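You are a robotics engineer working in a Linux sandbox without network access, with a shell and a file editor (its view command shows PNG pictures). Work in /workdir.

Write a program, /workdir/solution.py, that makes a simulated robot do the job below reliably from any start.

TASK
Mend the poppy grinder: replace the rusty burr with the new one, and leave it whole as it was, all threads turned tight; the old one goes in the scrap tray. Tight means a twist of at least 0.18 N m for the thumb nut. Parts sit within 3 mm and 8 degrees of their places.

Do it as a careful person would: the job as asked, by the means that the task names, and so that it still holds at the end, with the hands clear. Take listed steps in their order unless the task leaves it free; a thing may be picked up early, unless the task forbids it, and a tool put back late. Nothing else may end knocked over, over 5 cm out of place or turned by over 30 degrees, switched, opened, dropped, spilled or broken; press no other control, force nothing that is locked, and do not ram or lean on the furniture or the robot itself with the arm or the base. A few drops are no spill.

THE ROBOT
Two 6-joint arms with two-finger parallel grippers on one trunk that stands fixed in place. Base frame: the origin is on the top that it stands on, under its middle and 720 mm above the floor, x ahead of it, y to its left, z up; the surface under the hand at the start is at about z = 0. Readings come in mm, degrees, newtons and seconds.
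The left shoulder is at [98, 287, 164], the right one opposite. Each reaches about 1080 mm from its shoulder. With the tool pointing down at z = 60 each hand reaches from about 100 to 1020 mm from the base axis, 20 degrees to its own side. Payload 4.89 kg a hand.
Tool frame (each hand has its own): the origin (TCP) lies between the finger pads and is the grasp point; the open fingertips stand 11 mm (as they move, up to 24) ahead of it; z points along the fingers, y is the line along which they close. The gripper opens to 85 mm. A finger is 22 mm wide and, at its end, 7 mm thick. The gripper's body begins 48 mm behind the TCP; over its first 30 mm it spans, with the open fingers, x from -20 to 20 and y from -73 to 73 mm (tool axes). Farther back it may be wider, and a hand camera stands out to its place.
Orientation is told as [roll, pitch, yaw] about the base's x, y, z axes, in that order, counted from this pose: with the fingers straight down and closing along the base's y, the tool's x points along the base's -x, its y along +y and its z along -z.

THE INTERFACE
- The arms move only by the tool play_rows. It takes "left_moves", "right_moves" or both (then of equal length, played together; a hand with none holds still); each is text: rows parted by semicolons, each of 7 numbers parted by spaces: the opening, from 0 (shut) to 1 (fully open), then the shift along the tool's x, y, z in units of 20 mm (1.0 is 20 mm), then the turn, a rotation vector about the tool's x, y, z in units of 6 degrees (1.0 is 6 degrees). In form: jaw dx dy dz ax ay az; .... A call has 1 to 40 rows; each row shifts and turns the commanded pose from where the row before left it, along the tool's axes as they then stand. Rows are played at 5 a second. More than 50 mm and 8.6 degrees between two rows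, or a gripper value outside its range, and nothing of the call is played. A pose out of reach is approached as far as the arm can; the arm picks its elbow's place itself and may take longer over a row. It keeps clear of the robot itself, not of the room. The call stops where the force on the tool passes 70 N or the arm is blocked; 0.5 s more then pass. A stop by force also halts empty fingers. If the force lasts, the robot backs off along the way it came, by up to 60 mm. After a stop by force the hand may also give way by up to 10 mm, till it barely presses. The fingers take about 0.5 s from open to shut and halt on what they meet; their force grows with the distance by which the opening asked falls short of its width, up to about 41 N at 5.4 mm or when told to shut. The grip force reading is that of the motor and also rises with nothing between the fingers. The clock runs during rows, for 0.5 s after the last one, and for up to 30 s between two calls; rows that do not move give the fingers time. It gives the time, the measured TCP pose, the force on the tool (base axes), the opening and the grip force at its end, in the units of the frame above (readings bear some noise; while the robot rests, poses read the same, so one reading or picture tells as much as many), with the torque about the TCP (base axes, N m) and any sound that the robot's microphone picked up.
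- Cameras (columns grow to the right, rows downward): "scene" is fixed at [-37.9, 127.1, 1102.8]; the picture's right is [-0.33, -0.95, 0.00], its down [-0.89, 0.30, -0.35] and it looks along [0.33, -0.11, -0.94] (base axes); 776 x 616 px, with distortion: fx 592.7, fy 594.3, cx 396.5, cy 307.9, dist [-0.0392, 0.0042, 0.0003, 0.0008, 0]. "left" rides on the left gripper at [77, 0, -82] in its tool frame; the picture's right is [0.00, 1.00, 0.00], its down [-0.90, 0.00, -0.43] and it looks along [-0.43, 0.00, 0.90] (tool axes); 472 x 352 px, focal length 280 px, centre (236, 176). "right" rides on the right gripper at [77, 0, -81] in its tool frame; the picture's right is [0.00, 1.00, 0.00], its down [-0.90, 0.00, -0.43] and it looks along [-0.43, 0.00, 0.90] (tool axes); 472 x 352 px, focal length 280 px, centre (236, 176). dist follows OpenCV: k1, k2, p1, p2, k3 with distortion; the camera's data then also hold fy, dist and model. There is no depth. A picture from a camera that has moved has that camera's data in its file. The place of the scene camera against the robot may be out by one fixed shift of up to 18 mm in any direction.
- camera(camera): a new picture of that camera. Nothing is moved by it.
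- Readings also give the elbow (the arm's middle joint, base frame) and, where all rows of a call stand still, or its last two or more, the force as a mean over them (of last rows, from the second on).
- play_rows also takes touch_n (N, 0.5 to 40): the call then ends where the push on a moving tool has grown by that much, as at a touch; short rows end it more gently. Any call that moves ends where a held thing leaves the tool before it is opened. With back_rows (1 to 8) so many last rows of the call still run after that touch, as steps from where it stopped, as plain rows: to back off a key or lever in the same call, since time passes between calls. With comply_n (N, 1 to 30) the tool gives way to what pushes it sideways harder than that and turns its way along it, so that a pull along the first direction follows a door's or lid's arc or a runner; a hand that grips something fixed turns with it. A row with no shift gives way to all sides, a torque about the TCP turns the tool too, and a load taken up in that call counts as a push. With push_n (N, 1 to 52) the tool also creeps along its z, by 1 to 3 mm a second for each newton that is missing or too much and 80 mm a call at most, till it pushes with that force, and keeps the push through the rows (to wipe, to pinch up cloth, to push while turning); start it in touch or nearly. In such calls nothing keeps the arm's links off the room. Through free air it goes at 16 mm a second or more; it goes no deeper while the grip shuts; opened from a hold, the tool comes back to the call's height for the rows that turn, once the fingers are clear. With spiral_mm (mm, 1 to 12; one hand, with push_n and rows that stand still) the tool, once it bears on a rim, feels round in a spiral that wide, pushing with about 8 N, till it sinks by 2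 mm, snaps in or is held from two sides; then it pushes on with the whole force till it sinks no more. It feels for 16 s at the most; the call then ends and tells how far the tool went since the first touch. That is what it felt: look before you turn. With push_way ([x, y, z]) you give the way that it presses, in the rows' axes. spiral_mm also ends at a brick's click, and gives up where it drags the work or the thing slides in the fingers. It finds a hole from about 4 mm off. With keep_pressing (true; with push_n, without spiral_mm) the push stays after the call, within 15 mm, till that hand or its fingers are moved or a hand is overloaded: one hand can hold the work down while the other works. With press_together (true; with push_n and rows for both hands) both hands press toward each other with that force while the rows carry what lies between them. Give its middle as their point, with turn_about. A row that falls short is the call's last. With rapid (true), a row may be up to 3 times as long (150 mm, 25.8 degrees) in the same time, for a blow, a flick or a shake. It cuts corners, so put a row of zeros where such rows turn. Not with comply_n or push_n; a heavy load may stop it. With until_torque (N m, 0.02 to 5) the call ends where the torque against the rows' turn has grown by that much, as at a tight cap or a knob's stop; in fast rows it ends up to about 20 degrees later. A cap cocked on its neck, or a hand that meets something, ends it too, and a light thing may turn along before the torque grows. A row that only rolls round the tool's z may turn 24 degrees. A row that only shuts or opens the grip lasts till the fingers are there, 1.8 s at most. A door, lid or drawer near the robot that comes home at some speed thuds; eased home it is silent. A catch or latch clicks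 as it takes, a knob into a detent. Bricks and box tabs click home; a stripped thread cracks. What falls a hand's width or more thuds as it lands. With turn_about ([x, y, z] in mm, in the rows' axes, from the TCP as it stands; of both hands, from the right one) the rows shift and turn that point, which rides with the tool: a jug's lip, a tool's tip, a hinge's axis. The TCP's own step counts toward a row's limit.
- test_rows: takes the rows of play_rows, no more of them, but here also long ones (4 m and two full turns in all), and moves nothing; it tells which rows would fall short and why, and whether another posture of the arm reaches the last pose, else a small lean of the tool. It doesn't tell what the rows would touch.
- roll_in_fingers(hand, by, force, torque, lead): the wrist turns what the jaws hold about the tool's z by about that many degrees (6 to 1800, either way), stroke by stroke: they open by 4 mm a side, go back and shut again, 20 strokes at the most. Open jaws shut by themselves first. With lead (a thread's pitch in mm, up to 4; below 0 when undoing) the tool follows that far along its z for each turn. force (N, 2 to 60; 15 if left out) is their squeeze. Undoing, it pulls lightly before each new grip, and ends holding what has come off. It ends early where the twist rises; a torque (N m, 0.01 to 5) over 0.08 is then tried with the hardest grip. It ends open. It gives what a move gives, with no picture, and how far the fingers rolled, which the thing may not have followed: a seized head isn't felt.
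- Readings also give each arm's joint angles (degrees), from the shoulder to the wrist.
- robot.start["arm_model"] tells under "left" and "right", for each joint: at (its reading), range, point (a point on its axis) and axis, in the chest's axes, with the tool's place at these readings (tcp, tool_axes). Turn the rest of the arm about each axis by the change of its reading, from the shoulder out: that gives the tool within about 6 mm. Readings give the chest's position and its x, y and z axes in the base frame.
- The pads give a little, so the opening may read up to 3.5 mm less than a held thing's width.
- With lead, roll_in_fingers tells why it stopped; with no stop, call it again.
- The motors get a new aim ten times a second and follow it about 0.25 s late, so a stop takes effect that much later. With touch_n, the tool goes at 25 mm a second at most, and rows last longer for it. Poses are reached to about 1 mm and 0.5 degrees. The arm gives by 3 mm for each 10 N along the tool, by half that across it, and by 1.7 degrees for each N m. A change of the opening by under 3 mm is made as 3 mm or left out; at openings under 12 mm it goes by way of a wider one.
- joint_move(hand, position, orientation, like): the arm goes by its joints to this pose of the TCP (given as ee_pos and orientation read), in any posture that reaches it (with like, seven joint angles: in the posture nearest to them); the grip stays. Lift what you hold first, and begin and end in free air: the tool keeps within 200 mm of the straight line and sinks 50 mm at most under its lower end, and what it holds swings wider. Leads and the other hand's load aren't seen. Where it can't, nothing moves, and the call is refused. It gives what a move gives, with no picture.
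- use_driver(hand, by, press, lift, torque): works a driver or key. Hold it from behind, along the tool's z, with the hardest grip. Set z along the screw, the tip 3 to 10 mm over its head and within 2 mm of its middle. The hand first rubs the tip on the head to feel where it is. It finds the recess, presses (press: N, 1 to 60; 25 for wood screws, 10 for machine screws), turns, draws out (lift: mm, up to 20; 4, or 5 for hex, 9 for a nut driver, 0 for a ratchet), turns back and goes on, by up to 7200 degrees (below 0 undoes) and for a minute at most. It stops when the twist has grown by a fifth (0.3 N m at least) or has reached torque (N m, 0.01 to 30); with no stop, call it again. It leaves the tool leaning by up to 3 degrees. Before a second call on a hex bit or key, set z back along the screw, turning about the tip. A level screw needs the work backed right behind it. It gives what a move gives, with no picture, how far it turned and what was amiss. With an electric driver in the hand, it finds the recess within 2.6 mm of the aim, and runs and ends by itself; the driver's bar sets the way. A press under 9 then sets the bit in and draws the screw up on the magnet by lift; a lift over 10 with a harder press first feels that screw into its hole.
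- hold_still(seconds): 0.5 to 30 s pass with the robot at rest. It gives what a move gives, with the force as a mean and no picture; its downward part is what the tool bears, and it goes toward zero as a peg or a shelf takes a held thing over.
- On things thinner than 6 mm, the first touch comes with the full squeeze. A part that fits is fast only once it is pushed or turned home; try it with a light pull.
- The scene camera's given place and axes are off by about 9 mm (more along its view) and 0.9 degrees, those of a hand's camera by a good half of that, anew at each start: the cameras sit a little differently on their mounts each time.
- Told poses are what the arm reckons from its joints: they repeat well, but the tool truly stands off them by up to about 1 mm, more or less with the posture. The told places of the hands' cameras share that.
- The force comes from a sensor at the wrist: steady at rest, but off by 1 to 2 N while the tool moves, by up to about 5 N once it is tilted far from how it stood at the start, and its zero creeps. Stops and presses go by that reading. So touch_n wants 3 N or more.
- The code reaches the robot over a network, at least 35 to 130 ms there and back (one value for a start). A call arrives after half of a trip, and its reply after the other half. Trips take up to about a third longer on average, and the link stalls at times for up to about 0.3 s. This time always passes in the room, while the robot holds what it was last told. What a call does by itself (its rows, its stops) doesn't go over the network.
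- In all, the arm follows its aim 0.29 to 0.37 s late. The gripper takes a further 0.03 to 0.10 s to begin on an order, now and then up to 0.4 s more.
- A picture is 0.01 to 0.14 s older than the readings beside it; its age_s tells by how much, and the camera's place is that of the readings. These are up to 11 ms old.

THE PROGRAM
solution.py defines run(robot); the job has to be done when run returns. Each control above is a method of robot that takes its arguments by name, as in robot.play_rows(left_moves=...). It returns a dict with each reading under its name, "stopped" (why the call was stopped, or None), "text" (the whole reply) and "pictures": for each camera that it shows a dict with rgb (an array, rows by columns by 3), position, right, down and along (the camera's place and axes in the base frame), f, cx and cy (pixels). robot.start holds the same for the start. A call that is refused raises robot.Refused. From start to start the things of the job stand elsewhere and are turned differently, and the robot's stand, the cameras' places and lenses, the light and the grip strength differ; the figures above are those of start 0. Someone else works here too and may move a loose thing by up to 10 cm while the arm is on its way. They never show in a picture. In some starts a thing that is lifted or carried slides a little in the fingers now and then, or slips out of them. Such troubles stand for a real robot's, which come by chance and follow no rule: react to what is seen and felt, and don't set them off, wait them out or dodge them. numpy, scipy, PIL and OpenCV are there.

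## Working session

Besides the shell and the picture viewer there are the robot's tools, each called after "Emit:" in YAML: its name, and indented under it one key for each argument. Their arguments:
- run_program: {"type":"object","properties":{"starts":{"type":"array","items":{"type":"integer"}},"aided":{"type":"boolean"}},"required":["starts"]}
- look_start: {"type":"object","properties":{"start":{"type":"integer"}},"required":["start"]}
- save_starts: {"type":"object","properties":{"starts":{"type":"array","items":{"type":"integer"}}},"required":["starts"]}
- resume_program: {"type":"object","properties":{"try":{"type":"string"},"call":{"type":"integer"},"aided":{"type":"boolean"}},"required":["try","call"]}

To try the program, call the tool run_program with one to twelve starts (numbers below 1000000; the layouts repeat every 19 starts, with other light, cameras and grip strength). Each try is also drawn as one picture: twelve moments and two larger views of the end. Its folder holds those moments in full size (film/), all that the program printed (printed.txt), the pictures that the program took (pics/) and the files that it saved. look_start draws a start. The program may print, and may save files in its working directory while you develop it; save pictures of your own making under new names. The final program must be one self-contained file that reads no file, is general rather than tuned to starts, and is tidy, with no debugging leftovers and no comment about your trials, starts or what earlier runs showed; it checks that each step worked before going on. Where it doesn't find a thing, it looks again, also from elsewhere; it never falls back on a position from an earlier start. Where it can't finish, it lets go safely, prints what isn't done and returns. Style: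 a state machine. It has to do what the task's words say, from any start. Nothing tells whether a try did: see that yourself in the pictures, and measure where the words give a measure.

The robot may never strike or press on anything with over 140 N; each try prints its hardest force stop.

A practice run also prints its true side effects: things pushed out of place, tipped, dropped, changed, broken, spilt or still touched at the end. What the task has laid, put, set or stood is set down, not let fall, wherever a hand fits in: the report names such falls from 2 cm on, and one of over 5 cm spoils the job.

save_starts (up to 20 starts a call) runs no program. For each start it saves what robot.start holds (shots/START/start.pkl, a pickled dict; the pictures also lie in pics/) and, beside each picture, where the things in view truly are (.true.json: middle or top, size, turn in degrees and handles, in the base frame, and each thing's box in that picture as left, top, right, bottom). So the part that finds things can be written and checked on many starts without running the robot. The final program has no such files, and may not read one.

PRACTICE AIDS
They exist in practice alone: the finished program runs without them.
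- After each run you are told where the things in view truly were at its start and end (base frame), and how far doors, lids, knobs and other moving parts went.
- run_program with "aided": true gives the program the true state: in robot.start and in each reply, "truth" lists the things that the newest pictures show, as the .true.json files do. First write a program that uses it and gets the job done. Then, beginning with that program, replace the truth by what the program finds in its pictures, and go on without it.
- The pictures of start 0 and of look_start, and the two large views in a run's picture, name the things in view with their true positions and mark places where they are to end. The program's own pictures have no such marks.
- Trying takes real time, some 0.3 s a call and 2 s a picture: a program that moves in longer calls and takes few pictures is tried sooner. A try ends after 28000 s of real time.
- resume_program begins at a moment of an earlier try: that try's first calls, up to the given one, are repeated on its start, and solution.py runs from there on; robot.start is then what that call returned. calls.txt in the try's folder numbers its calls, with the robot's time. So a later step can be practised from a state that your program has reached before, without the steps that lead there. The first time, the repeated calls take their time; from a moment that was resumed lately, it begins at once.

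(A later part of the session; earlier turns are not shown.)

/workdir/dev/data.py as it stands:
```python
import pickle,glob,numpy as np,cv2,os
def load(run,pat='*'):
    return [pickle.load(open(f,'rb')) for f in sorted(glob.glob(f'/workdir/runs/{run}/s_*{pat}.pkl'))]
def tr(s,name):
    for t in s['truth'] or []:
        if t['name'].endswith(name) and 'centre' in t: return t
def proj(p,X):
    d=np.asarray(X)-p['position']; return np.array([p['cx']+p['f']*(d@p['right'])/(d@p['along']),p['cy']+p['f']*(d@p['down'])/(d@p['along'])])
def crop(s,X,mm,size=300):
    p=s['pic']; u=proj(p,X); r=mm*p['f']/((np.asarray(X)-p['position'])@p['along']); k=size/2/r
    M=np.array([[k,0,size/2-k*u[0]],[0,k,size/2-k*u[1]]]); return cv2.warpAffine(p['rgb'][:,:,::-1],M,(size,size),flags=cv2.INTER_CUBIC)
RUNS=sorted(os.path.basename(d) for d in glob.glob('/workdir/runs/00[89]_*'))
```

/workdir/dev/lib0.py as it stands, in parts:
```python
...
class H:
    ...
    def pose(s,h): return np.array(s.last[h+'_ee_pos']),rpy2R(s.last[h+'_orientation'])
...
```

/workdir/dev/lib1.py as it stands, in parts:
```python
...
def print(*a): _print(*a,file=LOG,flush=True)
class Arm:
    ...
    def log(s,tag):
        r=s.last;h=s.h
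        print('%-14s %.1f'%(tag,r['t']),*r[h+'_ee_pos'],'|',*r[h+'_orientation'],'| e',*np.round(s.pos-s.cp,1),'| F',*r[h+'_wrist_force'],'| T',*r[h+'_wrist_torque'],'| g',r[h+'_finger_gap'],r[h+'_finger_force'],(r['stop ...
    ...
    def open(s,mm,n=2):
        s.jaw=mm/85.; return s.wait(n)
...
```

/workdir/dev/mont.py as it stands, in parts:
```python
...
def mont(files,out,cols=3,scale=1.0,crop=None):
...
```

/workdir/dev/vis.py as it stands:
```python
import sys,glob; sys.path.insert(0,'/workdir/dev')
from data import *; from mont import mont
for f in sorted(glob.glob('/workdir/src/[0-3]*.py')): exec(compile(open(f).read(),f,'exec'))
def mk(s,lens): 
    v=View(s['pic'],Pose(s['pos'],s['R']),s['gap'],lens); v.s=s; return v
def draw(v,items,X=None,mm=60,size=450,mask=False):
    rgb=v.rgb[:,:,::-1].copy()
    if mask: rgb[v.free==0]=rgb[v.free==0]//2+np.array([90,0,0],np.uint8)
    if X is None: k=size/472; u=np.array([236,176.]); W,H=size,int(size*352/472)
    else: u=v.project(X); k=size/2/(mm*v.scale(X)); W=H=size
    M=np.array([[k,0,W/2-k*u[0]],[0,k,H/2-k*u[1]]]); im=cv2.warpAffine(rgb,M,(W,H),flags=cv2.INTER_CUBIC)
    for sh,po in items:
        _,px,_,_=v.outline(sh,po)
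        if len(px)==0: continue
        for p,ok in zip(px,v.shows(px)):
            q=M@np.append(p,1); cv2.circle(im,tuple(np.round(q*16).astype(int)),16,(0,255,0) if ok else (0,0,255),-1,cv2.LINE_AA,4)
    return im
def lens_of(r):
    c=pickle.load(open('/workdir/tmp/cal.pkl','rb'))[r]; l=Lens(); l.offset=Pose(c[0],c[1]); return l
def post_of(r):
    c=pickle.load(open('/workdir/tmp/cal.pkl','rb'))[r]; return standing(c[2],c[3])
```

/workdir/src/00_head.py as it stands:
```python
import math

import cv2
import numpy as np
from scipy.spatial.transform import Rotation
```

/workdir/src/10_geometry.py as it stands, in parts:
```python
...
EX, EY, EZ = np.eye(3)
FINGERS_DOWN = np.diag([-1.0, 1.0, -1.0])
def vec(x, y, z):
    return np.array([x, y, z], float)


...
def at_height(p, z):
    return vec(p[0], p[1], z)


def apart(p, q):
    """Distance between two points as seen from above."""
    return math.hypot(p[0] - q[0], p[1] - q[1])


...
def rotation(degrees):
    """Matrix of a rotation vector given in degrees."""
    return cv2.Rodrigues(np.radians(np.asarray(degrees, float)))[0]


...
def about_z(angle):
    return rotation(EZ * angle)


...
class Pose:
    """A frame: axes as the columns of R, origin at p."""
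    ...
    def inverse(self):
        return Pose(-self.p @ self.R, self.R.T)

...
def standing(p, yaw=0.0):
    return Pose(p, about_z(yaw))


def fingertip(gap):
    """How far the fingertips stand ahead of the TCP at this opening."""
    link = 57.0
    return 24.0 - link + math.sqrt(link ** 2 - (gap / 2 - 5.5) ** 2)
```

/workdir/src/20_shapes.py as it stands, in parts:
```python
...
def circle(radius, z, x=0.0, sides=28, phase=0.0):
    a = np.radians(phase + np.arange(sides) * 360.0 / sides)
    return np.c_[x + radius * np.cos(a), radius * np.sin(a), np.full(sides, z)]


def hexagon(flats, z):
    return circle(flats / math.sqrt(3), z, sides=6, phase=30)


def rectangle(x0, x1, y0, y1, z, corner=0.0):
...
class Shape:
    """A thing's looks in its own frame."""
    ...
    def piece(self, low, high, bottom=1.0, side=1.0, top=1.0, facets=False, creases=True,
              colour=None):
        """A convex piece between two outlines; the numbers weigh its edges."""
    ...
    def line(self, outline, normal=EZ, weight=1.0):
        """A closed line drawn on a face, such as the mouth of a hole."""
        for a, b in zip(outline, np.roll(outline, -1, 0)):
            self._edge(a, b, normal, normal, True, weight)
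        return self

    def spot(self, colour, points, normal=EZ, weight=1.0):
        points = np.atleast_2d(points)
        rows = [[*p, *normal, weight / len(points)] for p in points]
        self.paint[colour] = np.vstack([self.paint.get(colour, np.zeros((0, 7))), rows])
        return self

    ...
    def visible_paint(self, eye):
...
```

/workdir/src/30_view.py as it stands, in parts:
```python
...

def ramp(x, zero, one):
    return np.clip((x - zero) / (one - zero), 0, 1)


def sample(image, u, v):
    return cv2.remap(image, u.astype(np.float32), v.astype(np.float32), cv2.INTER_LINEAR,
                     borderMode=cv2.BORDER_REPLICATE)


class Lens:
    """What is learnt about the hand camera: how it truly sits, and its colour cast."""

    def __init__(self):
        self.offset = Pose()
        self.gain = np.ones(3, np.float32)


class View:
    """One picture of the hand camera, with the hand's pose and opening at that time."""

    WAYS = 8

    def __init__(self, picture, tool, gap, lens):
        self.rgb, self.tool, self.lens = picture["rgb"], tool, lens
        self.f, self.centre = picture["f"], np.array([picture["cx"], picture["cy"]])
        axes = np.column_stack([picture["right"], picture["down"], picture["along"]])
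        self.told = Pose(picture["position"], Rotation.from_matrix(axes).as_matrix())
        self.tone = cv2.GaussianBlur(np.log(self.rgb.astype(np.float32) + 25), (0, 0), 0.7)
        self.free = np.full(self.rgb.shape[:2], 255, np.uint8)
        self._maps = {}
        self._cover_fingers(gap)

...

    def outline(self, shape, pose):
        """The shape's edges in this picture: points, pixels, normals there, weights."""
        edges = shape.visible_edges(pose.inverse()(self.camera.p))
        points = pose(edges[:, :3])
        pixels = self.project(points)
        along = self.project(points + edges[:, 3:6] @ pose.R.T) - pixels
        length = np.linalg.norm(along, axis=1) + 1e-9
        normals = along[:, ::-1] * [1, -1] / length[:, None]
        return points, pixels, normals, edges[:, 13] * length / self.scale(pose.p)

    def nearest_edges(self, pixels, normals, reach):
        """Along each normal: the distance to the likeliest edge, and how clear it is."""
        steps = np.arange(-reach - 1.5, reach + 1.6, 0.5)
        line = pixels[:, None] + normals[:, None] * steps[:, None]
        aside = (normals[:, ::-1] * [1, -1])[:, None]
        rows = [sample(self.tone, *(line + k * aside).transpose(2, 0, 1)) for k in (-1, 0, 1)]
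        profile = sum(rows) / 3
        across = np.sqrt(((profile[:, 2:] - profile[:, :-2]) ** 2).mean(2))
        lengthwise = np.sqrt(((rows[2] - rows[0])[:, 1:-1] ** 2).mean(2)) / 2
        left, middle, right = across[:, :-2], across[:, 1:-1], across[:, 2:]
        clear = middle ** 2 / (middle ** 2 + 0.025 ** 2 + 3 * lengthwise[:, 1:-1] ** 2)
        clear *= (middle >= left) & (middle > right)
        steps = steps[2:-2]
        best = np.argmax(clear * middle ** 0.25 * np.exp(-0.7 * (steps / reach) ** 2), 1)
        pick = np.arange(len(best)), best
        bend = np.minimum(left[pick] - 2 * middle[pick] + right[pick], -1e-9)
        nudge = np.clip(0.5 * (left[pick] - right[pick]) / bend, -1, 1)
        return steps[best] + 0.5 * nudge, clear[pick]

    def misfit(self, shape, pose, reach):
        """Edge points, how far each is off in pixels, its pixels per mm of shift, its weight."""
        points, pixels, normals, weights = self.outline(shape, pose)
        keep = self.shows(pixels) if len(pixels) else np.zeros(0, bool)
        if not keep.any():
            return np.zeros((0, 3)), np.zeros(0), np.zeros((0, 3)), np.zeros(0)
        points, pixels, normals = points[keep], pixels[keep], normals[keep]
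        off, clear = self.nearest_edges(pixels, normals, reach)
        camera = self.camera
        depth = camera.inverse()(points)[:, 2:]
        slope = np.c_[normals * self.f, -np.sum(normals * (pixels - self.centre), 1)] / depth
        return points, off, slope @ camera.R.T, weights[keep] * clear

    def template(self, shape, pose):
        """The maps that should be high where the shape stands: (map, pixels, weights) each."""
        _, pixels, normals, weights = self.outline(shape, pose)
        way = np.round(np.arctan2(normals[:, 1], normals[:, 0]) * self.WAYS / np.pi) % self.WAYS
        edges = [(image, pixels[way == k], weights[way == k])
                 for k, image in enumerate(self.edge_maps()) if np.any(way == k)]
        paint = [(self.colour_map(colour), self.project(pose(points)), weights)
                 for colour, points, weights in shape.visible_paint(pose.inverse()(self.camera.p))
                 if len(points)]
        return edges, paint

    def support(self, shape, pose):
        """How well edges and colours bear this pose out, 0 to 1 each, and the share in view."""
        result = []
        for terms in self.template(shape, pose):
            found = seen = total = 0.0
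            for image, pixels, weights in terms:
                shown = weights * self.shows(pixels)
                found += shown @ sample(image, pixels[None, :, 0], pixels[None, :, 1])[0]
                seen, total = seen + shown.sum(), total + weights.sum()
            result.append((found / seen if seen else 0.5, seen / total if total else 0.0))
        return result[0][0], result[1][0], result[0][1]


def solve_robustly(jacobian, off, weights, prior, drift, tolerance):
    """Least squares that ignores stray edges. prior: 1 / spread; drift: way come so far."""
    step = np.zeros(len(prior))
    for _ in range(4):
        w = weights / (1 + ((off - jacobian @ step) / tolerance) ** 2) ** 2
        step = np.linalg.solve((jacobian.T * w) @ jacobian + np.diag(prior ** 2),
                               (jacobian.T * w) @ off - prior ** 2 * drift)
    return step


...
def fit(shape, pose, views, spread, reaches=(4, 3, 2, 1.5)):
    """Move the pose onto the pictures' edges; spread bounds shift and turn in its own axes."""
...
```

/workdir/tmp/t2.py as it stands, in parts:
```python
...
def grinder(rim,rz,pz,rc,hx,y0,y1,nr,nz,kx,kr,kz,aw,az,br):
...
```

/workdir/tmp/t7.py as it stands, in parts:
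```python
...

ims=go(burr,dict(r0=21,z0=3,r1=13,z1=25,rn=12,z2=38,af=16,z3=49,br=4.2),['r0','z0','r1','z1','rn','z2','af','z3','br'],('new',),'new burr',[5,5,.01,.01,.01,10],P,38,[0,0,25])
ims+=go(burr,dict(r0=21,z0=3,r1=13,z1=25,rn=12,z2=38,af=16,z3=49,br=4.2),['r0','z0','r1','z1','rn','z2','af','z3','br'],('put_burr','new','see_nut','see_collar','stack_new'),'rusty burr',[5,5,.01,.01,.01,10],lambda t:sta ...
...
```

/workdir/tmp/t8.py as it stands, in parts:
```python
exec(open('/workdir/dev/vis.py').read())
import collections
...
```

View /workdir/tmp/m.png

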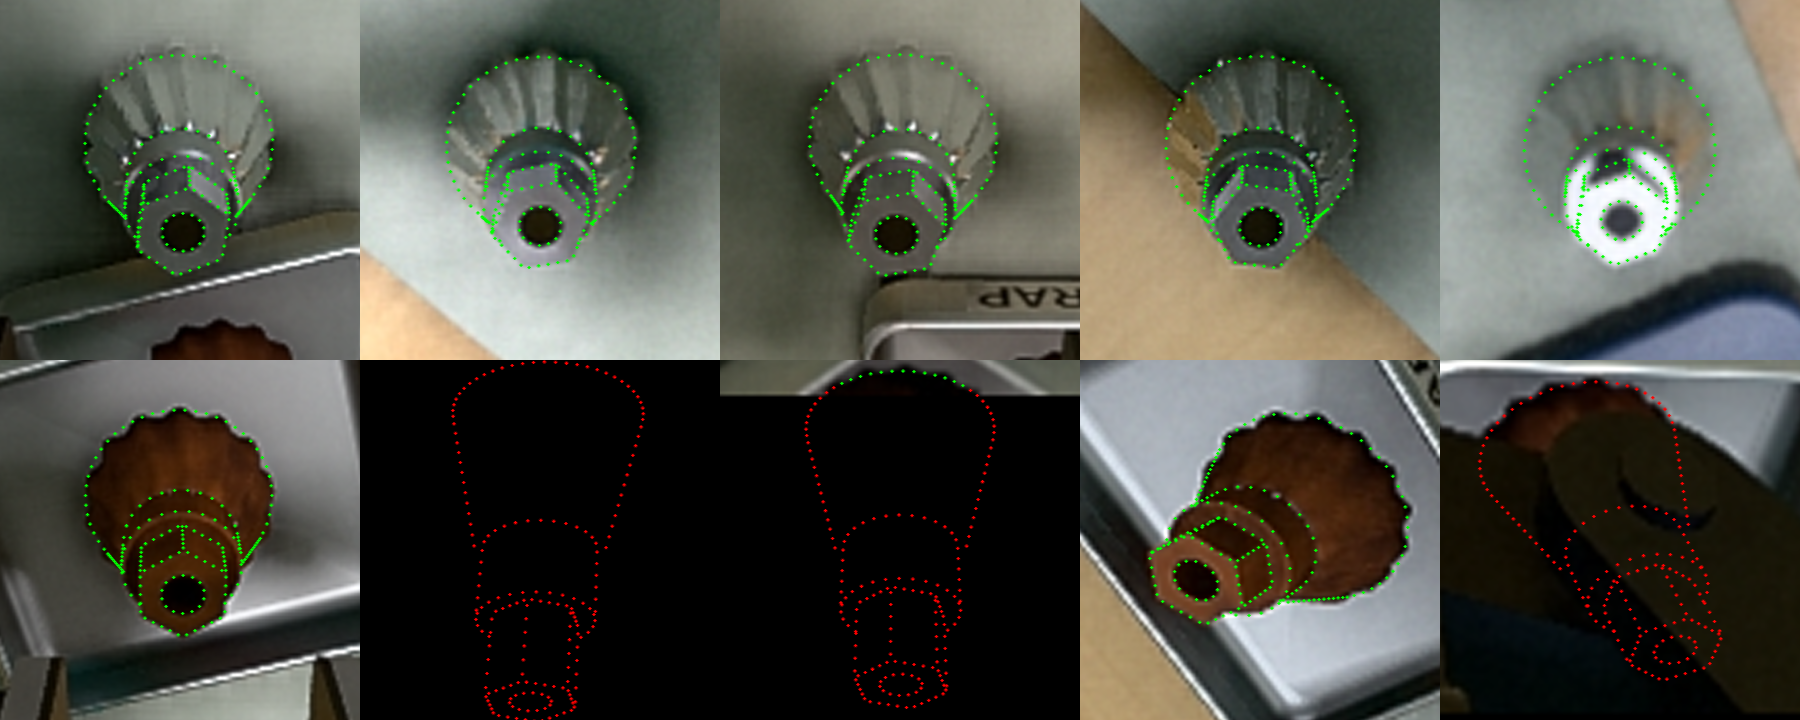

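```bash
cd /workdir && python3 - <<'EOF'
s=open('src/30_view.py').read()
a=s.index('class Lens:'); b=s.index('    def outline(self')
new='''def colour_maps(rgb, free):
    """How much each pixel looks like each of the things' colours, 0 to 1."""
    r, g, b = np.log(cv2.GaussianBlur(rgb, (0, 0), 0.7) + 6).transpose(2, 0, 1)
    light = (r + g + b) / 3
    light -= np.median(light[free])
    violet = (r + b) / 2 - g
    grey = ramp(np.abs(r - b), 0.45, 0.3)
    closed = cv2.morphologyEx(light, cv2.MORPH_CLOSE, np.ones((21, 21), np.uint8))
    return {
        "blue": ramp(b - g, 0.08, 0.18) * ramp(b - r, 0.1, 0.2),
        "red": ramp(r - g, 0.33, 0.45),
        "brass": ramp(g - b, 0.45, 0.7) * ramp(r - g, 0.45, 0.35),
        "black": grey * np.maximum(ramp(light, -0.4, -0.9) * ramp(violet, -0.02, 0.03),
                                   ramp(light, -1.6, -2.1)),
        "steel": ramp(violet, 0.005, 0.03) * ramp(np.abs(r - b), 0.25, 0.15) * ramp(light, -1.5, -1.1),
        "hole": ramp(closed - light, 0.3, 0.8),
    }


def edge_maps(tone):
    """For each of the WAYS directions, how well an edge across it shows at each pixel."""
    gx = cv2.Sobel(tone, cv2.CV_32F, 1, 0, scale=0.125)
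    gy = cv2.Sobel(tone, cv2.CV_32F, 0, 1, scale=0.125)
    xx, yy, xy = (gx * gx).mean(2), (gy * gy).mean(2), (gx * gy).mean(2)
    size, way = np.sqrt(xx + yy), 0.5 * np.arctan2(2 * xy, xx - yy)
    crest = size / (cv2.dilate(size, np.ones((3, 3), np.uint8)) + 1e-6)
    strength = size ** 2 / (size ** 2 + 0.022 ** 2) * crest ** 2
    return [strength * np.cos(way - k * np.pi / WAYS) ** 8 for k in range(WAYS)]


class Lens:
    """What is learnt about the hand camera: how it truly sits, and its colour cast."""

    def __init__(self):
        self.offset = Pose()
        self.gain = np.ones(3, np.float32)


class View:
    """One picture of the hand camera, with the hand's pose and opening at that time."""

    def __init__(self, picture, hand, gap, lens, zoom=1.0):
        self.picture, self.hand, self.gap, self.lens = picture, hand, gap, lens
        self.rgb = cv2.resize(picture["rgb"], None, fx=zoom, fy=zoom, interpolation=cv2.INTER_AREA)
        self.f = picture["f"] * zoom
        self.centre = (np.array([picture["cx"], picture["cy"]]) + 0.5) * zoom - 0.5
        axes = np.column_stack([picture["right"], picture["down"], picture["along"]])
        self.told = Pose(picture["position"], Rotation.from_matrix(axes).as_matrix())
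        self.tone = cv2.GaussianBlur(np.log(self.rgb.astype(np.float32) + 25), (0, 0), 0.7)
        self.free = np.zeros(self.rgb.shape[:2], np.uint8)
        self.free[2:-2, 2:-2] = 255
        for box in finger_boxes(gap):
            self.cover(hand(box))

    @property
    def camera(self):
        return self.told @ self.lens.offset

    @cached_property
    def colours(self):
        return colour_maps(self.rgb.astype(np.float32) * self.lens.gain, self.free > 0)

    def zoomed(self, zoom):
        return View(self.picture, self.hand, self.gap, self.lens, zoom)

    def cover(self, points):
        """Leave out what lies behind the hull of these points."""
        hull = cv2.convexHull(np.round(np.clip(self.project(points), -5e3, 5e3)).astype(np.int32))
        cv2.fillConvexPoly(self.free, hull, 0)

    def project(self, points):
        c = self.camera.inverse()(points)
        return self.centre + self.f * c[..., :2] / np.maximum(c[..., 2:], 1.0)

    def scale(self, point):
        """Pixels to the millimetre at this point."""
        return self.f / max(self.camera.inverse()(point)[2], 1.0)

    def shows(self, pixels):
        return pick(self.free, pixels) > 250

'''
s=s[:a]+new+s[b:]
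a=s.index('    def template(self'); b=s.index('def solve_robustly')
s=s[:a]+'''    def support(self, shape, pose):
        """How well edges and colours bear this pose out, 0 to 1 each, and the share in view."""
        _, pixels, normals, weights = self.outline(shape, pose)
        shown = weights * self.shows(pixels)
        if shown.sum() < 3:
            return 0.0, 0.0, 0.0
        off, clear = self.nearest_edges(pixels, normals, 1.5)
        edges = shown @ (clear * np.exp(-0.5 * off ** 2)) / shown.sum()
        found = seen = 0.0
        for colour, points, shares in shape.visible_paint(pose.inverse()(self.camera.p)):
            spots = self.project(pose(points))
            shares = shares * self.shows(spots)
            found, seen = found + shares @ pick(self.colours[colour], spots), seen + shares.sum()
        return edges, found / seen if seen else 0.0, shown.sum() / weights.sum()


'''+s[b:]
s=s.replace('''                     borderMode=cv2.BORDER_REPLICATE)
''','''                     borderMode=cv2.BORDER_REPLICATE)


def pick(image, pixels):
    """The image's values at the nearest pixels."""
    u, v = np.clip(np.round(pixels), 0, np.array(image.shape[1::-1]) - 1).astype(int).T
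    return image[v, u]
''')
s=s.replace("        pick = np.arange(len(best)), best\n","        at = np.arange(len(best)), best\n").replace('[pick]','[at]')
s=s.replace("keep = self.shows(pixels) if len(pixels) else np.zeros(0, bool)","keep = self.shows(pixels)")
s=s.replace("def ramp(x, zero, one):","WAYS = 8\n\n\ndef ramp(x, zero, one):")
open('src/30_view.py','w').write(s)
s=open('src/00_head.py').read().replace('import math\n','import math\nfrom functools import cached_property\n'); open('src/00_head.py','w').write(s)
s=open('src/10_geometry.py').read()
s=s.rstrip('\n')+'''


def finger_boxes(gap):
    """Corners of boxes round the fingers, in the hand's frame (z up the fingers from the TCP)."""
    tip, inner = -fingertip(gap), gap / 2
    return [np.array([(x, side * (inner + y), tip + z) for x in (-width, width) for y in ys for z in zs])
            for side in (-1, 1)
            for width, ys, zs in ((11.5, (-0.3, 8), (0, 39)), (12, (5, 16), (9, 45)),
                                  (20, (2, 24), (39, 62)), (20, (20, 45), (52, 75)))]


'''
open('src/10_geometry.py','w').write(s)
s=open('dev/vis.py').read().replace("v=View(s['pic'],Pose(s['pos'],s['R']),s['gap'],lens)","v=View(s['pic'],Pose(s['pos'],s['R']@FINGERS_DOWN),s['gap'],lens)").replace('[0-3]*.py','[0-4]*.py')
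s=s.replace("l.offset=Pose(c[0],c[1]); return l","l.offset=Pose(c[0],c[1]); l.gain=board_gain(mk(load(r,'ov0')[0],l),post_of(r)); return l")
open('dev/vis.py','w').write(s)
EOF
cat > src/35_search.py <<'EOF'
class Scanner:
    """Slides a shape over a coarse copy of a view to find where it might be."""

    UNSEEN = 0.15

    def __init__(self, view, middle, covered):
        self.view = view = view.zoomed(min(1.0, 0.85 / view.scale(middle)))
        for points in covered:
            view.cover(points)
        edges = [cv2.GaussianBlur(cv2.dilate(image, np.ones((3, 3), np.uint8)), (0, 0), 0.8)
                 for image in edge_maps(view.tone)]
        self.busy = cv2.blur(np.max(edges, 0) * (view.free > 0), (21, 21))
        self.layers = {colour: WAYS + k for k, colour in enumerate(view.colours)}
        self.maps = np.array(edges + [cv2.blur(image, (3, 3)) for image in view.colours.values()],
                             np.float32)
        self.maps[:, view.free == 0] = self.UNSEEN

    def scores(self, shape, pose, shifts):
        """The mean of edge and colour evidence for the pose, moved by each of the shifts."""
        view, camera = self.view, self.view.camera
        points, _, normals, weights = view.outline(shape, pose)
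        ways = np.round(np.arctan2(normals[:, 1], normals[:, 0]) * WAYS / np.pi).astype(int) % WAYS
        every = slice(None, None, 1 + len(points) // 70)
        edges = [(points[every], ways[every], weights[every])]
        paint = [(pose(spots), np.full(len(spots), self.layers[colour]), shares)
                 for colour, spots, shares in shape.visible_paint(pose.inverse()(camera.p))]
        _, height, width = self.maps.shape
        total = 0.0
        for terms, part in ((edges, 0.6), (paint, 0.4)):
            points, layers, weights = map(np.concatenate, zip(*terms))
            x, y, z = (camera.inverse()(points).T[:, None].astype(np.float32)
                       + (shifts @ camera.R).T[:, :, None].astype(np.float32))
            z = np.float32(view.f) / np.maximum(z, 1)
            u = np.clip(x * z + float(view.centre[0] + 0.5), 0, width - 1).astype(np.int32)
            v = np.clip(y * z + float(view.centre[1] + 0.5), 0, height - 1).astype(np.int32)
            total = total + part * self.maps[layers, v, u] @ weights / (weights.sum() + 1e-9)
        return total

    def candidates(self, shape, rests, places, count):
        """The likeliest poses, best first; rests are (pose over a place, handicap)."""
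        places = places[pick(self.busy, self.view.project(places + 15 * EZ)) > 0.1]
        size = 0.3 * np.linalg.norm(self.view.camera.p - places.mean(0)) if len(places) else 1
        _, cells = np.unique(np.floor((places[:, :2] - places[:, :2].min(0, initial=1e9)) / size),
                             axis=0, return_inverse=True)
        found = []
        for cell in np.unique(cells):
            group = places[cells.ravel() == cell]
            middle = group.mean(0)
            for rest, handicap in rests:
                scores = self.scores(shape, Pose(middle) @ rest, group - middle)
                found.append((scores.max() - handicap, Pose(group[scores.argmax()]) @ rest, handicap))
        return [entry[1:] for entry in sorted(found, key=lambda entry: -entry[0])[:count]]


def grid(middle, radius, step=2.5):
    """Points on a level grid, within the radius of the middle."""
    ticks = np.arange(-radius, radius + 0.1, step)
    x, y = (axis.ravel() for axis in np.meshgrid(ticks, ticks))
    return (np.c_[x, y, np.zeros(len(x))] + middle)[np.hypot(x, y) <= radius]


EOF
cat > src/40_parts.py <<'EOF'
# --------------------------------------------------------------------------
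# The things of the job. Each part's origin is the middle of its underside.
# --------------------------------------------------------------------------

BOARD = (-220, 220, -80, 230)      # extent in the grinder's frame
BOARD_TOP = 12.0
PLATE = (-74.7, 74.7, -69.5, 59.5)
PLATE_TOP = 25.6
POST_TOP = 112.0
TRAY_FLOOR = 4.0


def grinder_shape():
    shape = Shape(4)
    shape.piece(rectangle(*PLATE, BOARD_TOP, 19.6), rectangle(*PLATE, PLATE_TOP, 19.6), creases=False)
    shape.piece(circle(34, PLATE_TOP), circle(34, 52), 0, 0, 0)
    shape.piece(circle(30, 52, sides=72), circle(52.3, 74.1, sides=72), 0, 0, 2)
    corners = [(x, y, PLATE_TOP) for x in (-64, 64) for y in (-58, -35, 25, 48)]
    return shape.spot("blue", corners)


def whole_grinder_shape():
    shape = grinder_shape()
    shape.piece(circle(15.2, 77), circle(15.2, 89), 0, 0, 0)
    shape.piece(circle(16, 106), circle(16, 118), 0, 1, 3, creases=False)
    shape.line(circle(4.5, 118, sides=12), weight=2)
    shape.piece(rectangle(0, 90, -7, 7, 80), rectangle(0, 90, -7, 7, 87), 0, 0, 0)
    shape.piece(circle(11.4, 94, 85.3), circle(11.4, 113, 85.3), 0, 0, 0)
    return shape.spot("red", circle(4, 114, 85.3, 3), weight=0.5)


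def tray_shape():
    shape = Shape(4)
    shape.piece(rectangle(-49.5, 49.5, -42, 42, 0, 11), rectangle(-49.5, 49.5, -42, 42, 21, 11), 0, 0, 1)
    shape.line(rectangle(-47.5, 47.5, -40, 40, 21, 9))
    return shape.spot("steel", rectangle(-25, 25, -18, 18, 21, 12)[::2])


def ring_shape(radius, height, bore, colour):
    shape = Shape(2).piece(circle(radius, 1.4), circle(radius, height), colour=colour)
    for z, normal in ((height, EZ), (0, -EZ)):
        shape.line(circle(bore, z, sides=14), normal)
        shape.spot(colour, circle((radius + bore) / 2, z, sides=10), normal)
    return shape


def crank_shape():
    shape = Shape(2.5).piece(circle(15.2, 0), circle(15.2, 12))
    for z, normal in ((12, EZ), (0, -EZ)):
        shape.line(hexagon(16.6, z), normal).spot("steel", circle(12.5, z, sides=8), normal, 0.3)
    shape.piece(rectangle(12, 80, -7, 7, 3), rectangle(12, 80, -7, 7, 9.8), 0.6, 0, 0.6, creases=False)
    knob = [circle(radius, z, 85.3, 16) for radius, z in ((11.4, 17), (11.4, 35.7), (9, 38))]
    shape.piece(knob[0], knob[1], top=0, creases=False, colour="red")
    shape.piece(knob[1], knob[2], bottom=0, creases=False)
    return shape.spot("red", circle(5, 38, 85.3, 4))


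def burr_shape(rusty):
    colour = "red" if rusty else None
    shape = Shape(2).piece(circle(21.6, 3.5), circle(13.8, 25.5), top=0, colour=colour)
    shape.piece(circle(11.8, 25.5), circle(11.8, 38.3), bottom=0.5, colour=colour)
    shape.piece(hexagon(16.1, 38.3), hexagon(16.1, 49.1), bottom=0.5, facets=True)
    for z, normal in ((49.1, EZ), (3.5, -EZ)):
        shape.line(circle(4.1, z, sides=14), normal, 2).spot("hole", circle(1, z, sides=3), normal)
        shape.spot(colour or "steel", circle(6.5, z, sides=6), normal, 0.5)
    return shape


def board_gain(view, grinder):
    """The gains that make the board grey."""
    x, y = np.meshgrid(np.arange(BOARD[0] + 20, BOARD[1], 20), np.arange(BOARD[2] + 20, BOARD[3], 20))
    pixels = view.project(grinder(np.c_[x.ravel(), y.ravel(), np.full(x.size, BOARD_TOP)]))
    colour = np.median(pick(view.rgb, pixels[view.shows(pixels)]), 0)
    return (colour.mean() / colour).astype(np.float32)


def resting(shape, R):
    """The shape turned by R, its middle over the origin and its lowest point at z = 0."""
    corners = shape.corners @ R.T
    return Pose(-at_height((corners.min(0) + corners.max(0)) / 2, corners[:, 2].min()), R)


EOF
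cat > tmp/t9.py <<'EOF'
exec(open('/workdir/dev/vis.py').read())
import time
GW=whole_grinder_shape(); TR=tray_shape(); NB=burr_shape(False); GR=grinder_shape()
def inb(G,P,m):
    q=G.inverse()(P); return (q[:,0]>BOARD[0]+m)&(q[:,0]<BOARD[1]-m)&(q[:,1]>BOARD[2]+m)&(q[:,1]<BOARD[3]-m)
def places(G,mid,rad):
    P=grid(at_height(mid,0),rad); return np.vstack([P[~inb(G,P,25)],P[inb(G,P,-5)]+12*EZ])
def best(shape,v,c,spread):
    out=[]
    for p,h in c:
        p=fit(shape,p,[v],spread,(3,2,1.5)); e,c_,sh=v.support(shape,p); out.append((.6*e+.4*c_-h,e,c_,sh,p))
    return sorted(out,key=lambda o:-o[0])
def rep(name,o,X,off,t0):
    d=[apart(p(off),X) for *_,p in o]; bad=[k for k in range(len(o)) if d[k]>25]
    print('  %-7s d %.1f tilt %.0f yaw %.0f s %.2f e %.2f c %.2f sh %.2f | false %s  %.1fs'%(name,d[0],o[0][4].tilt,o[0][4].yaw,*o[0][:4],'%.2f e %.2f c %.2f'%o[bad[0]][:3] if bad else '-',time.time()-t0))
for r in RUNS:
    s=load(r,'ov0')[0]; print(r); mid=vec(280,100,0)
    t0=time.time(); v=mk(s,Lens()); sc=Scanner(v,mid,[])
    P=grid(mid,400,3); P=P[pick(cv2.blur(v.colours['blue'],(61,61)),v.project(P+25*EZ))>.1]
    c=sc.candidates(GW,[(standing((0,0,0),a),0) for a in range(0,360,8)],P,4)
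    rep('grinder',best(GW,v,c,[9,9,9,.01,.01,9]),post_of(r).p,[0,0,0],t0)
    G=post_of(r); v=mk(s,lens_of(r)); t0=time.time(); sc=Scanner(v,mid,[G(GW.corners)]); P=places(G,G([0,75,0]),380)
    c=sc.candidates(TR,[(standing((0,0,0),a),0) for a in range(0,180,9)],P,12); o=best(TR,v,c,[9,9,.01,.01,.01,9]); rep('tray',o,tr(s,'tray')['centre'],[0,0,11],t0)
    t0=time.time(); sc=Scanner(v,mid,[G(GW.corners),o[0][4](TR.corners)])
    rests=[(Pose(),0)]+[(resting(NB,about_z(G.yaw+a)@rotation(EY*24)),.03) for a in range(0,360,90)]
    c=sc.candidates(NB,rests,P,12); rep('burr',best(NB,v,c,[5,5,.01,1,1,15]),tr(s,'new burr')['centre'],[0,0,24.5],t0)
EOF
python3 tmp/t9.py
```

```text
008_start0
  grinder d 6.4 tilt 0 yaw -93 s 0.89 e 0.87 c 0.92 sh 1.00 | false -  0.7s
  tray    d 1.6 tilt 0 yaw 101 s 0.88 e 0.81 c 1.00 sh 1.00 | false -  2.8s
  burr    d 2.0 tilt 24 yaw 76 s 0.64 e 0.59 c 0.78 sh 1.00 | false 0.52 e 0.35 c 0.85  0.8s
008_start1
  grinder d 8.1 tilt 0 yaw -97 s 0.88 e 0.85 c 0.93 sh 1.00 | false -  0.5sTraceback (most recent call last):
  File "/workdir/tmp/t9.py", line 23, in <module>
    c=sc.candidates(TR,[(standing((0,0,0),a),0) for a in range(0,180,9)],P,12); o=best(TR,v,c,[9,9,.01,.01,.01,9]); rep('tray',o,tr(s,'tray')['centre'],[0,0,11],t0)
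                                                                                                                                 ~~~~~~~~~~~~^^^^^^^^^^
TypeError: 'NoneType' object is not subscriptable
```

```bash
cd /workdir && cat >> dev/data.py <<'EOF'
def first(run,name):
    for s in load(run):
        if tr(s,name): return tr(s,name)
EOF
sed -i "s/tr(s,'tray')\['centre'\]/first(r,'tray')['centre']/; s/tr(s,'new burr')\['centre'\]/first(r,'new burr')['centre']/" tmp/t9.py && python3 tmp/t9.py
```

```text
008_start0
  grinder d 6.4 tilt 0 yaw -93 s 0.89 e 0.87 c 0.92 sh 1.00 | false -  0.7s
  tray    d 1.6 tilt 0 yaw 101 s 0.88 e 0.81 c 1.00 sh 1.00 | false -  2.6s
  burr    d 2.0 tilt 24 yaw 76 s 0.64 e 0.59 c 0.78 sh 1.00 | false 0.52 e 0.35 c 0.85  0.8s
008_start1
  grinder d 8.1 tilt 0 yaw -97 s 0.88 e 0.85 c 0.93 sh 1.00 | false -  0.5s
  tray    d 0.9 tilt 0 yaw 83 s 0.88 e 0.80 c 1.00 sh 0.78 | false -  2.6s
  burr    d 2.1 tilt 1 yaw 4 s 0.79 e 0.65 c 1.00 sh 1.00 | false 0.44 e 0.22 c 0.84  0.8s
008_start14
  grinder d 35.1 tilt 0 yaw -170 s 0.33 e 0.26 c 0.43 sh 1.00 | false 0.33 e 0.26 c 0.43  0.8s
  tray    d 5.3 tilt 0 yaw 165 s 0.83 e 0.72 c 1.00 sh 1.00 | false -  2.8s
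  burr    d 0.8 tilt 1 yaw -4 s 0.83 e 0.71 c 1.00 sh 1.00 | false 0.50 e 0.25 c 0.87  0.9s
008_start5
  grinder d 2.8 tilt 0 yaw -94 s 0.90 e 0.84 c 0.99 sh 1.00 | false -  0.6s
  tray    d 14.9 tilt 0 yaw 86 s 0.84 e 0.74 c 1.00 sh 0.82 | false -  2.3s
  burr    d 0.4 tilt 0 yaw 5 s 0.78 e 0.64 c 1.00 sh 1.00 | false 0.51 e 0.25 c 0.89  0.8s
009_start10
  grinder d 4.9 tilt 0 yaw -90 s 0.90 e 0.84 c 0.99 sh 1.00 | false -  0.7s
  tray    d 457.8 tilt 0 yaw -4 s 0.51 e 0.19 c 1.00 sh 0.64 | false 0.51 e 0.19 c 1.00  2.8s
  burr    d 0.5 tilt 1 yaw 12 s 0.76 e 0.60 c 1.00 sh 1.00 | false 0.49 e 0.25 c 0.85  0.9s
009_start11
  grinder d 9.7 tilt 0 yaw -86 s 0.87 e 0.81 c 0.96 sh 1.00 | false -  0.7s
  tray    d 14.8 tilt 0 yaw 65 s 0.79 e 0.65 c 1.00 sh 0.99 | false -  2.4s
  burr    d 1.4 tilt 1 yaw 3 s 0.80 e 0.66 c 1.00 sh 1.00 | false 0.48 e 0.31 c 0.82  0.8s
009_start12
  grinder d 4.5 tilt 0 yaw -94 s 0.87 e 0.88 c 0.85 sh 1.00 | false -  0.6s
  tray    d 2.5 tilt 0 yaw 86 s 0.87 e 0.78 c 1.00 sh 1.00 | false 0.69 e 0.48 c 1.00  2.6s
  burr    d 1.4 tilt 24 yaw 75 s 0.67 e 0.56 c 0.91 sh 1.00 | false 0.49 e 0.16 c 1.00  0.9s
009_start13
  grinder d 13.5 tilt 0 yaw -80 s 0.53 e 0.33 c 0.84 sh 1.00 | false -  0.7s
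  tray    d 2.1 tilt 0 yaw 93 s 0.88 e 0.79 c 1.00 sh 1.00 | false -  2.9s
  burr    d 1.6 tilt 1 yaw -12 s 0.82 e 0.71 c 1.00 sh 1.00 | false 0.53 e 0.31 c 0.93  1.0s
009_start15
  grinder d 2.3 tilt 0 yaw -91 s 0.93 e 0.88 c 1.00 sh 1.00 | false -  0.7s
  tray    d 14.4 tilt 0 yaw 90 s 0.86 e 0.76 c 1.00 sh 1.00 | false -  2.8s
  burr    d 0.6 tilt 0 yaw 11 s 0.80 e 0.67 c 1.00 sh 1.00 | false 0.45 e 0.31 c 0.72  0.9s
009_start2
  grinder d 5.6 tilt 0 yaw -97 s 0.92 e 0.86 c 1.00 sh 1.00 | false -  0.6s
  tray    d 2.6 tilt 0 yaw 83 s 0.87 e 0.79 c 1.00 sh 1.00 | false 0.69 e 0.49 c 1.00  2.4s
  burr    d 7.0 tilt 1 yaw -0 s 0.81 e 0.68 c 1.00 sh 1.00 | false 0.44 e 0.29 c 0.67  0.8s
009_start3
  grinder d 1.6 tilt 0 yaw -94 s 0.90 e 0.86 c 0.97 sh 1.00 | false -  0.6s
  tray    d 2.6 tilt 0 yaw 87 s 0.88 e 0.80 c 1.00 sh 1.00 | false -  2.2s
  burr    d 0.8 tilt 0 yaw 1 s 0.81 e 0.69 c 1.00 sh 1.00 | false 0.49 e 0.22 c 0.89  0.8s
009_start4
  grinder d 2.9 tilt 0 yaw -93 s 0.84 e 0.85 c 0.82 sh 1.00 | false -  0.4s
  tray    d 13.9 tilt 0 yaw 87 s 0.85 e 0.75 c 1.00 sh 1.00 | false -  2.8s
  burr    d 0.7 tilt 24 yaw 88 s 0.65 e 0.57 c 0.84 sh 1.00 | false 0.49 e 0.38 c 0.67  0.8s
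009_start6
  grinder d 16.8 tilt 0 yaw -76 s 0.41 e 0.21 c 0.72 sh 0.98 | false -  1.0s
  tray    d 1.8 tilt 0 yaw 94 s 0.86 e 0.79 c 0.98 sh 1.00 | false -  2.6s
  burr    d 0.5 tilt 1 yaw 5 s 0.82 e 0.70 c 0.99 sh 1.00 | false 0.46 e 0.26 c 0.76  0.8s
009_start7
  grinder d 4.6 tilt 0 yaw -94 s 0.87 e 0.80 c 0.98 sh 1.00 | false -  0.6s
  tray    d 3.3 tilt 0 yaw 86 s 0.87 e 0.78 c 1.00 sh 1.00 | false -  2.5s
  burr    d 0.8 tilt 0 yaw 9 s 0.74 e 0.57 c 1.00 sh 1.00 | false 0.46 e 0.33 c 0.67  0.8s
009_start8
  grinder d 2.8 tilt 0 yaw -90 s 0.86 e 0.86 c 0.86 sh 1.00 | false -  0.6s
  tray    d 2.5 tilt 0 yaw 90 s 0.88 e 0.79 c 1.00 sh 1.00 | false -  2.7s
  burr    d 1.2 tilt 1 yaw -8 s 0.80 e 0.67 c 1.00 sh 1.00 | false 0.54 e 0.34 c 0.83  0.9s
009_start9
  grinder d 6.9 tilt 0 yaw -82 s 0.74 e 0.65 c 0.89 sh 1.00 | false -  0.6s
  tray    d 1.3 tilt 0 yaw 97 s 0.87 e 0.78 c 1.00 sh 1.00 | false -  2.9s
  burr    d 0.5 tilt 1 yaw -7 s 0.81 e 0.69 c 1.00 sh 1.00 | false 0.52 e 0.38 c 0.80  0.9s
```

```bash
cd /workdir && python3 - <<'EOF'
s=open('src/35_search.py').read()
s=s.replace("self.busy = cv2.blur(np.max(edges, 0) * (view.free > 0), (21, 21))","self.busy = np.max(edges, 0) * (view.free > 0)")
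s=s.replace("""        places = places[pick(self.busy, self.view.project(places + 15 * EZ)) > 0.1]
""","""        if not len(places):
            return []
        span = 1 + round(np.ptp(shape.corners, axis=0).max() * self.view.scale(places.mean(0)))
        busy = cv2.blur(self.busy, (span, span))
        places = places[pick(busy, self.view.project(places + 15 * EZ)) > 0.08]
""")
open('src/35_search.py','w').write(s)
EOF
python3 tmp/t9.py | grep -v burr | paste - - - | cut -c1-210
```

```text
008_start0	  grinder d 6.4 tilt 0 yaw -93 s 0.89 e 0.87 c 0.92 sh 1.00 | false -  0.7s	  tray    d 1.6 tilt 0 yaw 101 s 0.88 e 0.81 c 1.00 sh 1.00 | false -  3.2s
008_start1	  grinder d 8.1 tilt 0 yaw -97 s 0.88 e 0.85 c 0.93 sh 1.00 | false -  0.6s	  tray    d 0.9 tilt 0 yaw 83 s 0.88 e 0.80 c 1.00 sh 0.78 | false -  3.2s
008_start14	  grinder d 35.1 tilt 0 yaw -170 s 0.33 e 0.26 c 0.43 sh 1.00 | false 0.33 e 0.26 c 0.43  0.9s	  tray    d 5.3 tilt 0 yaw 165 s 0.83 e 0.72 c 1.00 sh 1.00 | false -  3.2s
008_start5	  grinder d 2.8 tilt 0 yaw -94 s 0.90 e 0.84 c 0.99 sh 1.00 | false -  0.6s	  tray    d 14.9 tilt 0 yaw 86 s 0.84 e 0.74 c 1.00 sh 0.82 | false -  2.8s
009_start10	  grinder d 4.9 tilt 0 yaw -90 s 0.90 e 0.84 c 0.99 sh 1.00 | false -  0.7s	  tray    d 17.6 tilt 0 yaw 80 s 0.71 e 0.51 c 1.00 sh 0.66 | false 0.51 e 0.19 c 1.00  2.8s
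009_start11	  grinder d 9.7 tilt 0 yaw -86 s 0.87 e 0.81 c 0.96 sh 1.00 | false -  0.6s	  tray    d 14.8 tilt 0 yaw 65 s 0.79 e 0.65 c 1.00 sh 0.99 | false -  2.6s
009_start12	  grinder d 4.5 tilt 0 yaw -94 s 0.87 e 0.88 c 0.85 sh 1.00 | false -  0.6s	  tray    d 2.5 tilt 0 yaw 86 s 0.87 e 0.78 c 1.00 sh 1.00 | false 0.69 e 0.48 c 1.00  2.8s
009_start13	  grinder d 13.5 tilt 0 yaw -80 s 0.53 e 0.33 c 0.84 sh 1.00 | false -  0.6s	  tray    d 2.1 tilt 0 yaw 93 s 0.88 e 0.79 c 1.00 sh 1.00 | false -  3.0s
009_start15	  grinder d 2.3 tilt 0 yaw -91 s 0.93 e 0.88 c 1.00 sh 1.00 | false -  0.7s	  tray    d 14.4 tilt 0 yaw 90 s 0.86 e 0.76 c 1.00 sh 1.00 | false -  3.0s
009_start2	  grinder d 5.6 tilt 0 yaw -97 s 0.92 e 0.86 c 1.00 sh 1.00 | false -  0.7s	  tray    d 2.6 tilt 0 yaw 83 s 0.87 e 0.79 c 1.00 sh 1.00 | false 0.69 e 0.49 c 1.00  2.8s
009_start3	  grinder d 1.6 tilt 0 yaw -94 s 0.90 e 0.86 c 0.97 sh 1.00 | false -  0.7s	  tray    d 2.6 tilt 0 yaw 87 s 0.88 e 0.79 c 1.00 sh 1.00 | false 0.58 e 0.33 c 0.97  2.9s
009_start4	  grinder d 2.9 tilt 0 yaw -93 s 0.84 e 0.85 c 0.82 sh 1.00 | false -  0.5s	  tray    d 13.9 tilt 0 yaw 87 s 0.85 e 0.75 c 1.00 sh 1.00 | false -  3.1s
009_start6	  grinder d 16.8 tilt 0 yaw -76 s 0.41 e 0.21 c 0.72 sh 0.98 | false -  1.2s	  tray    d 1.8 tilt 0 yaw 94 s 0.86 e 0.79 c 0.98 sh 1.00 | false -  3.2s
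009_start7	  grinder d 4.6 tilt 0 yaw -94 s 0.87 e 0.80 c 0.98 sh 1.00 | false -  0.6s	  tray    d 3.3 tilt 0 yaw 86 s 0.87 e 0.78 c 1.00 sh 1.00 | false -  2.9s
009_start8	  grinder d 2.8 tilt 0 yaw -90 s 0.86 e 0.86 c 0.86 sh 1.00 | false -  0.7s	  tray    d 2.5 tilt 0 yaw 90 s 0.88 e 0.79 c 1.00 sh 1.00 | false -  3.1s
009_start9	  grinder d 6.9 tilt 0 yaw -82 s 0.74 e 0.65 c 0.89 sh 1.00 | false -  0.6s	  tray    d 1.3 tilt 0 yaw 97 s 0.87 e 0.78 c 1.00 sh 1.00 | false -  2.9s
```

```bash
cd /workdir && sed -i "s/(61,61)),v.project(P+25\*EZ))>.1\]/(121,121)),v.project(P+25*EZ))>.12]/" tmp/t9.py && python3 tmp/t9.py | grep -v "burr\|tray" | paste - - | cut -c1-210; cat > tmp/t10.py <<'EOF'
exec(open('/workdir/dev/vis.py').read())
ims=[]
for r in RUNS:
    v=mk(load(r,'ov0')[0],lens_of(r)); im=v.rgb[:,:,::-1].copy(); im[v.free==0]//=2; cv2.putText(im,r,(4,16),0,.5,(0,0,255),1); ims.append(im)
mont(ims,'tmp/m.png',4,1)
EOF
python3 tmp/t10.py
```

```text
008_start0	  grinder d 6.4 tilt 0 yaw -93 s 0.89 e 0.87 c 0.92 sh 1.00 | false -  0.5s
008_start1	  grinder d 8.1 tilt 0 yaw -97 s 0.88 e 0.85 c 0.93 sh 1.00 | false -  0.6s
008_start14	  grinder d 10.1 tilt 0 yaw -92 s 0.73 e 0.69 c 0.78 sh 1.00 | false -  0.8s
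008_start5	  grinder d 2.8 tilt 0 yaw -94 s 0.90 e 0.84 c 0.99 sh 1.00 | false -  0.6s
009_start10	  grinder d 4.9 tilt 0 yaw -90 s 0.90 e 0.84 c 0.99 sh 1.00 | false -  0.5s
009_start11	  grinder d 9.7 tilt 0 yaw -86 s 0.87 e 0.81 c 0.96 sh 1.00 | false -  0.5s
009_start12	  grinder d 4.5 tilt 0 yaw -94 s 0.87 e 0.88 c 0.85 sh 1.00 | false -  0.7s
009_start13	  grinder d 6.5 tilt 0 yaw -87 s 0.80 e 0.70 c 0.96 sh 1.00 | false -  0.6s
009_start15	  grinder d 2.3 tilt 0 yaw -91 s 0.93 e 0.88 c 1.00 sh 1.00 | false -  0.7s
009_start2	  grinder d 5.6 tilt 0 yaw -97 s 0.92 e 0.86 c 1.00 sh 1.00 | false -  0.7s
009_start3	  grinder d 1.6 tilt 0 yaw -94 s 0.90 e 0.86 c 0.97 sh 1.00 | false -  0.6s
009_start4	  grinder d 2.9 tilt 0 yaw -93 s 0.84 e 0.86 c 0.82 sh 1.00 | false -  0.3s
009_start6	  grinder d 8.4 tilt 0 yaw -85 s 0.78 e 0.70 c 0.90 sh 1.00 | false -  0.9s
009_start7	  grinder d 4.6 tilt 0 yaw -94 s 0.87 e 0.80 c 0.98 sh 1.00 | false -  0.6s
009_start8	  grinder d 2.8 tilt 0 yaw -90 s 0.86 e 0.86 c 0.86 sh 1.00 | false -  0.4s
009_start9	  grinder d 7.6 tilt 0 yaw -84 s 0.90 e 0.88 c 0.95 sh 1.00 | false -  0.6s
```

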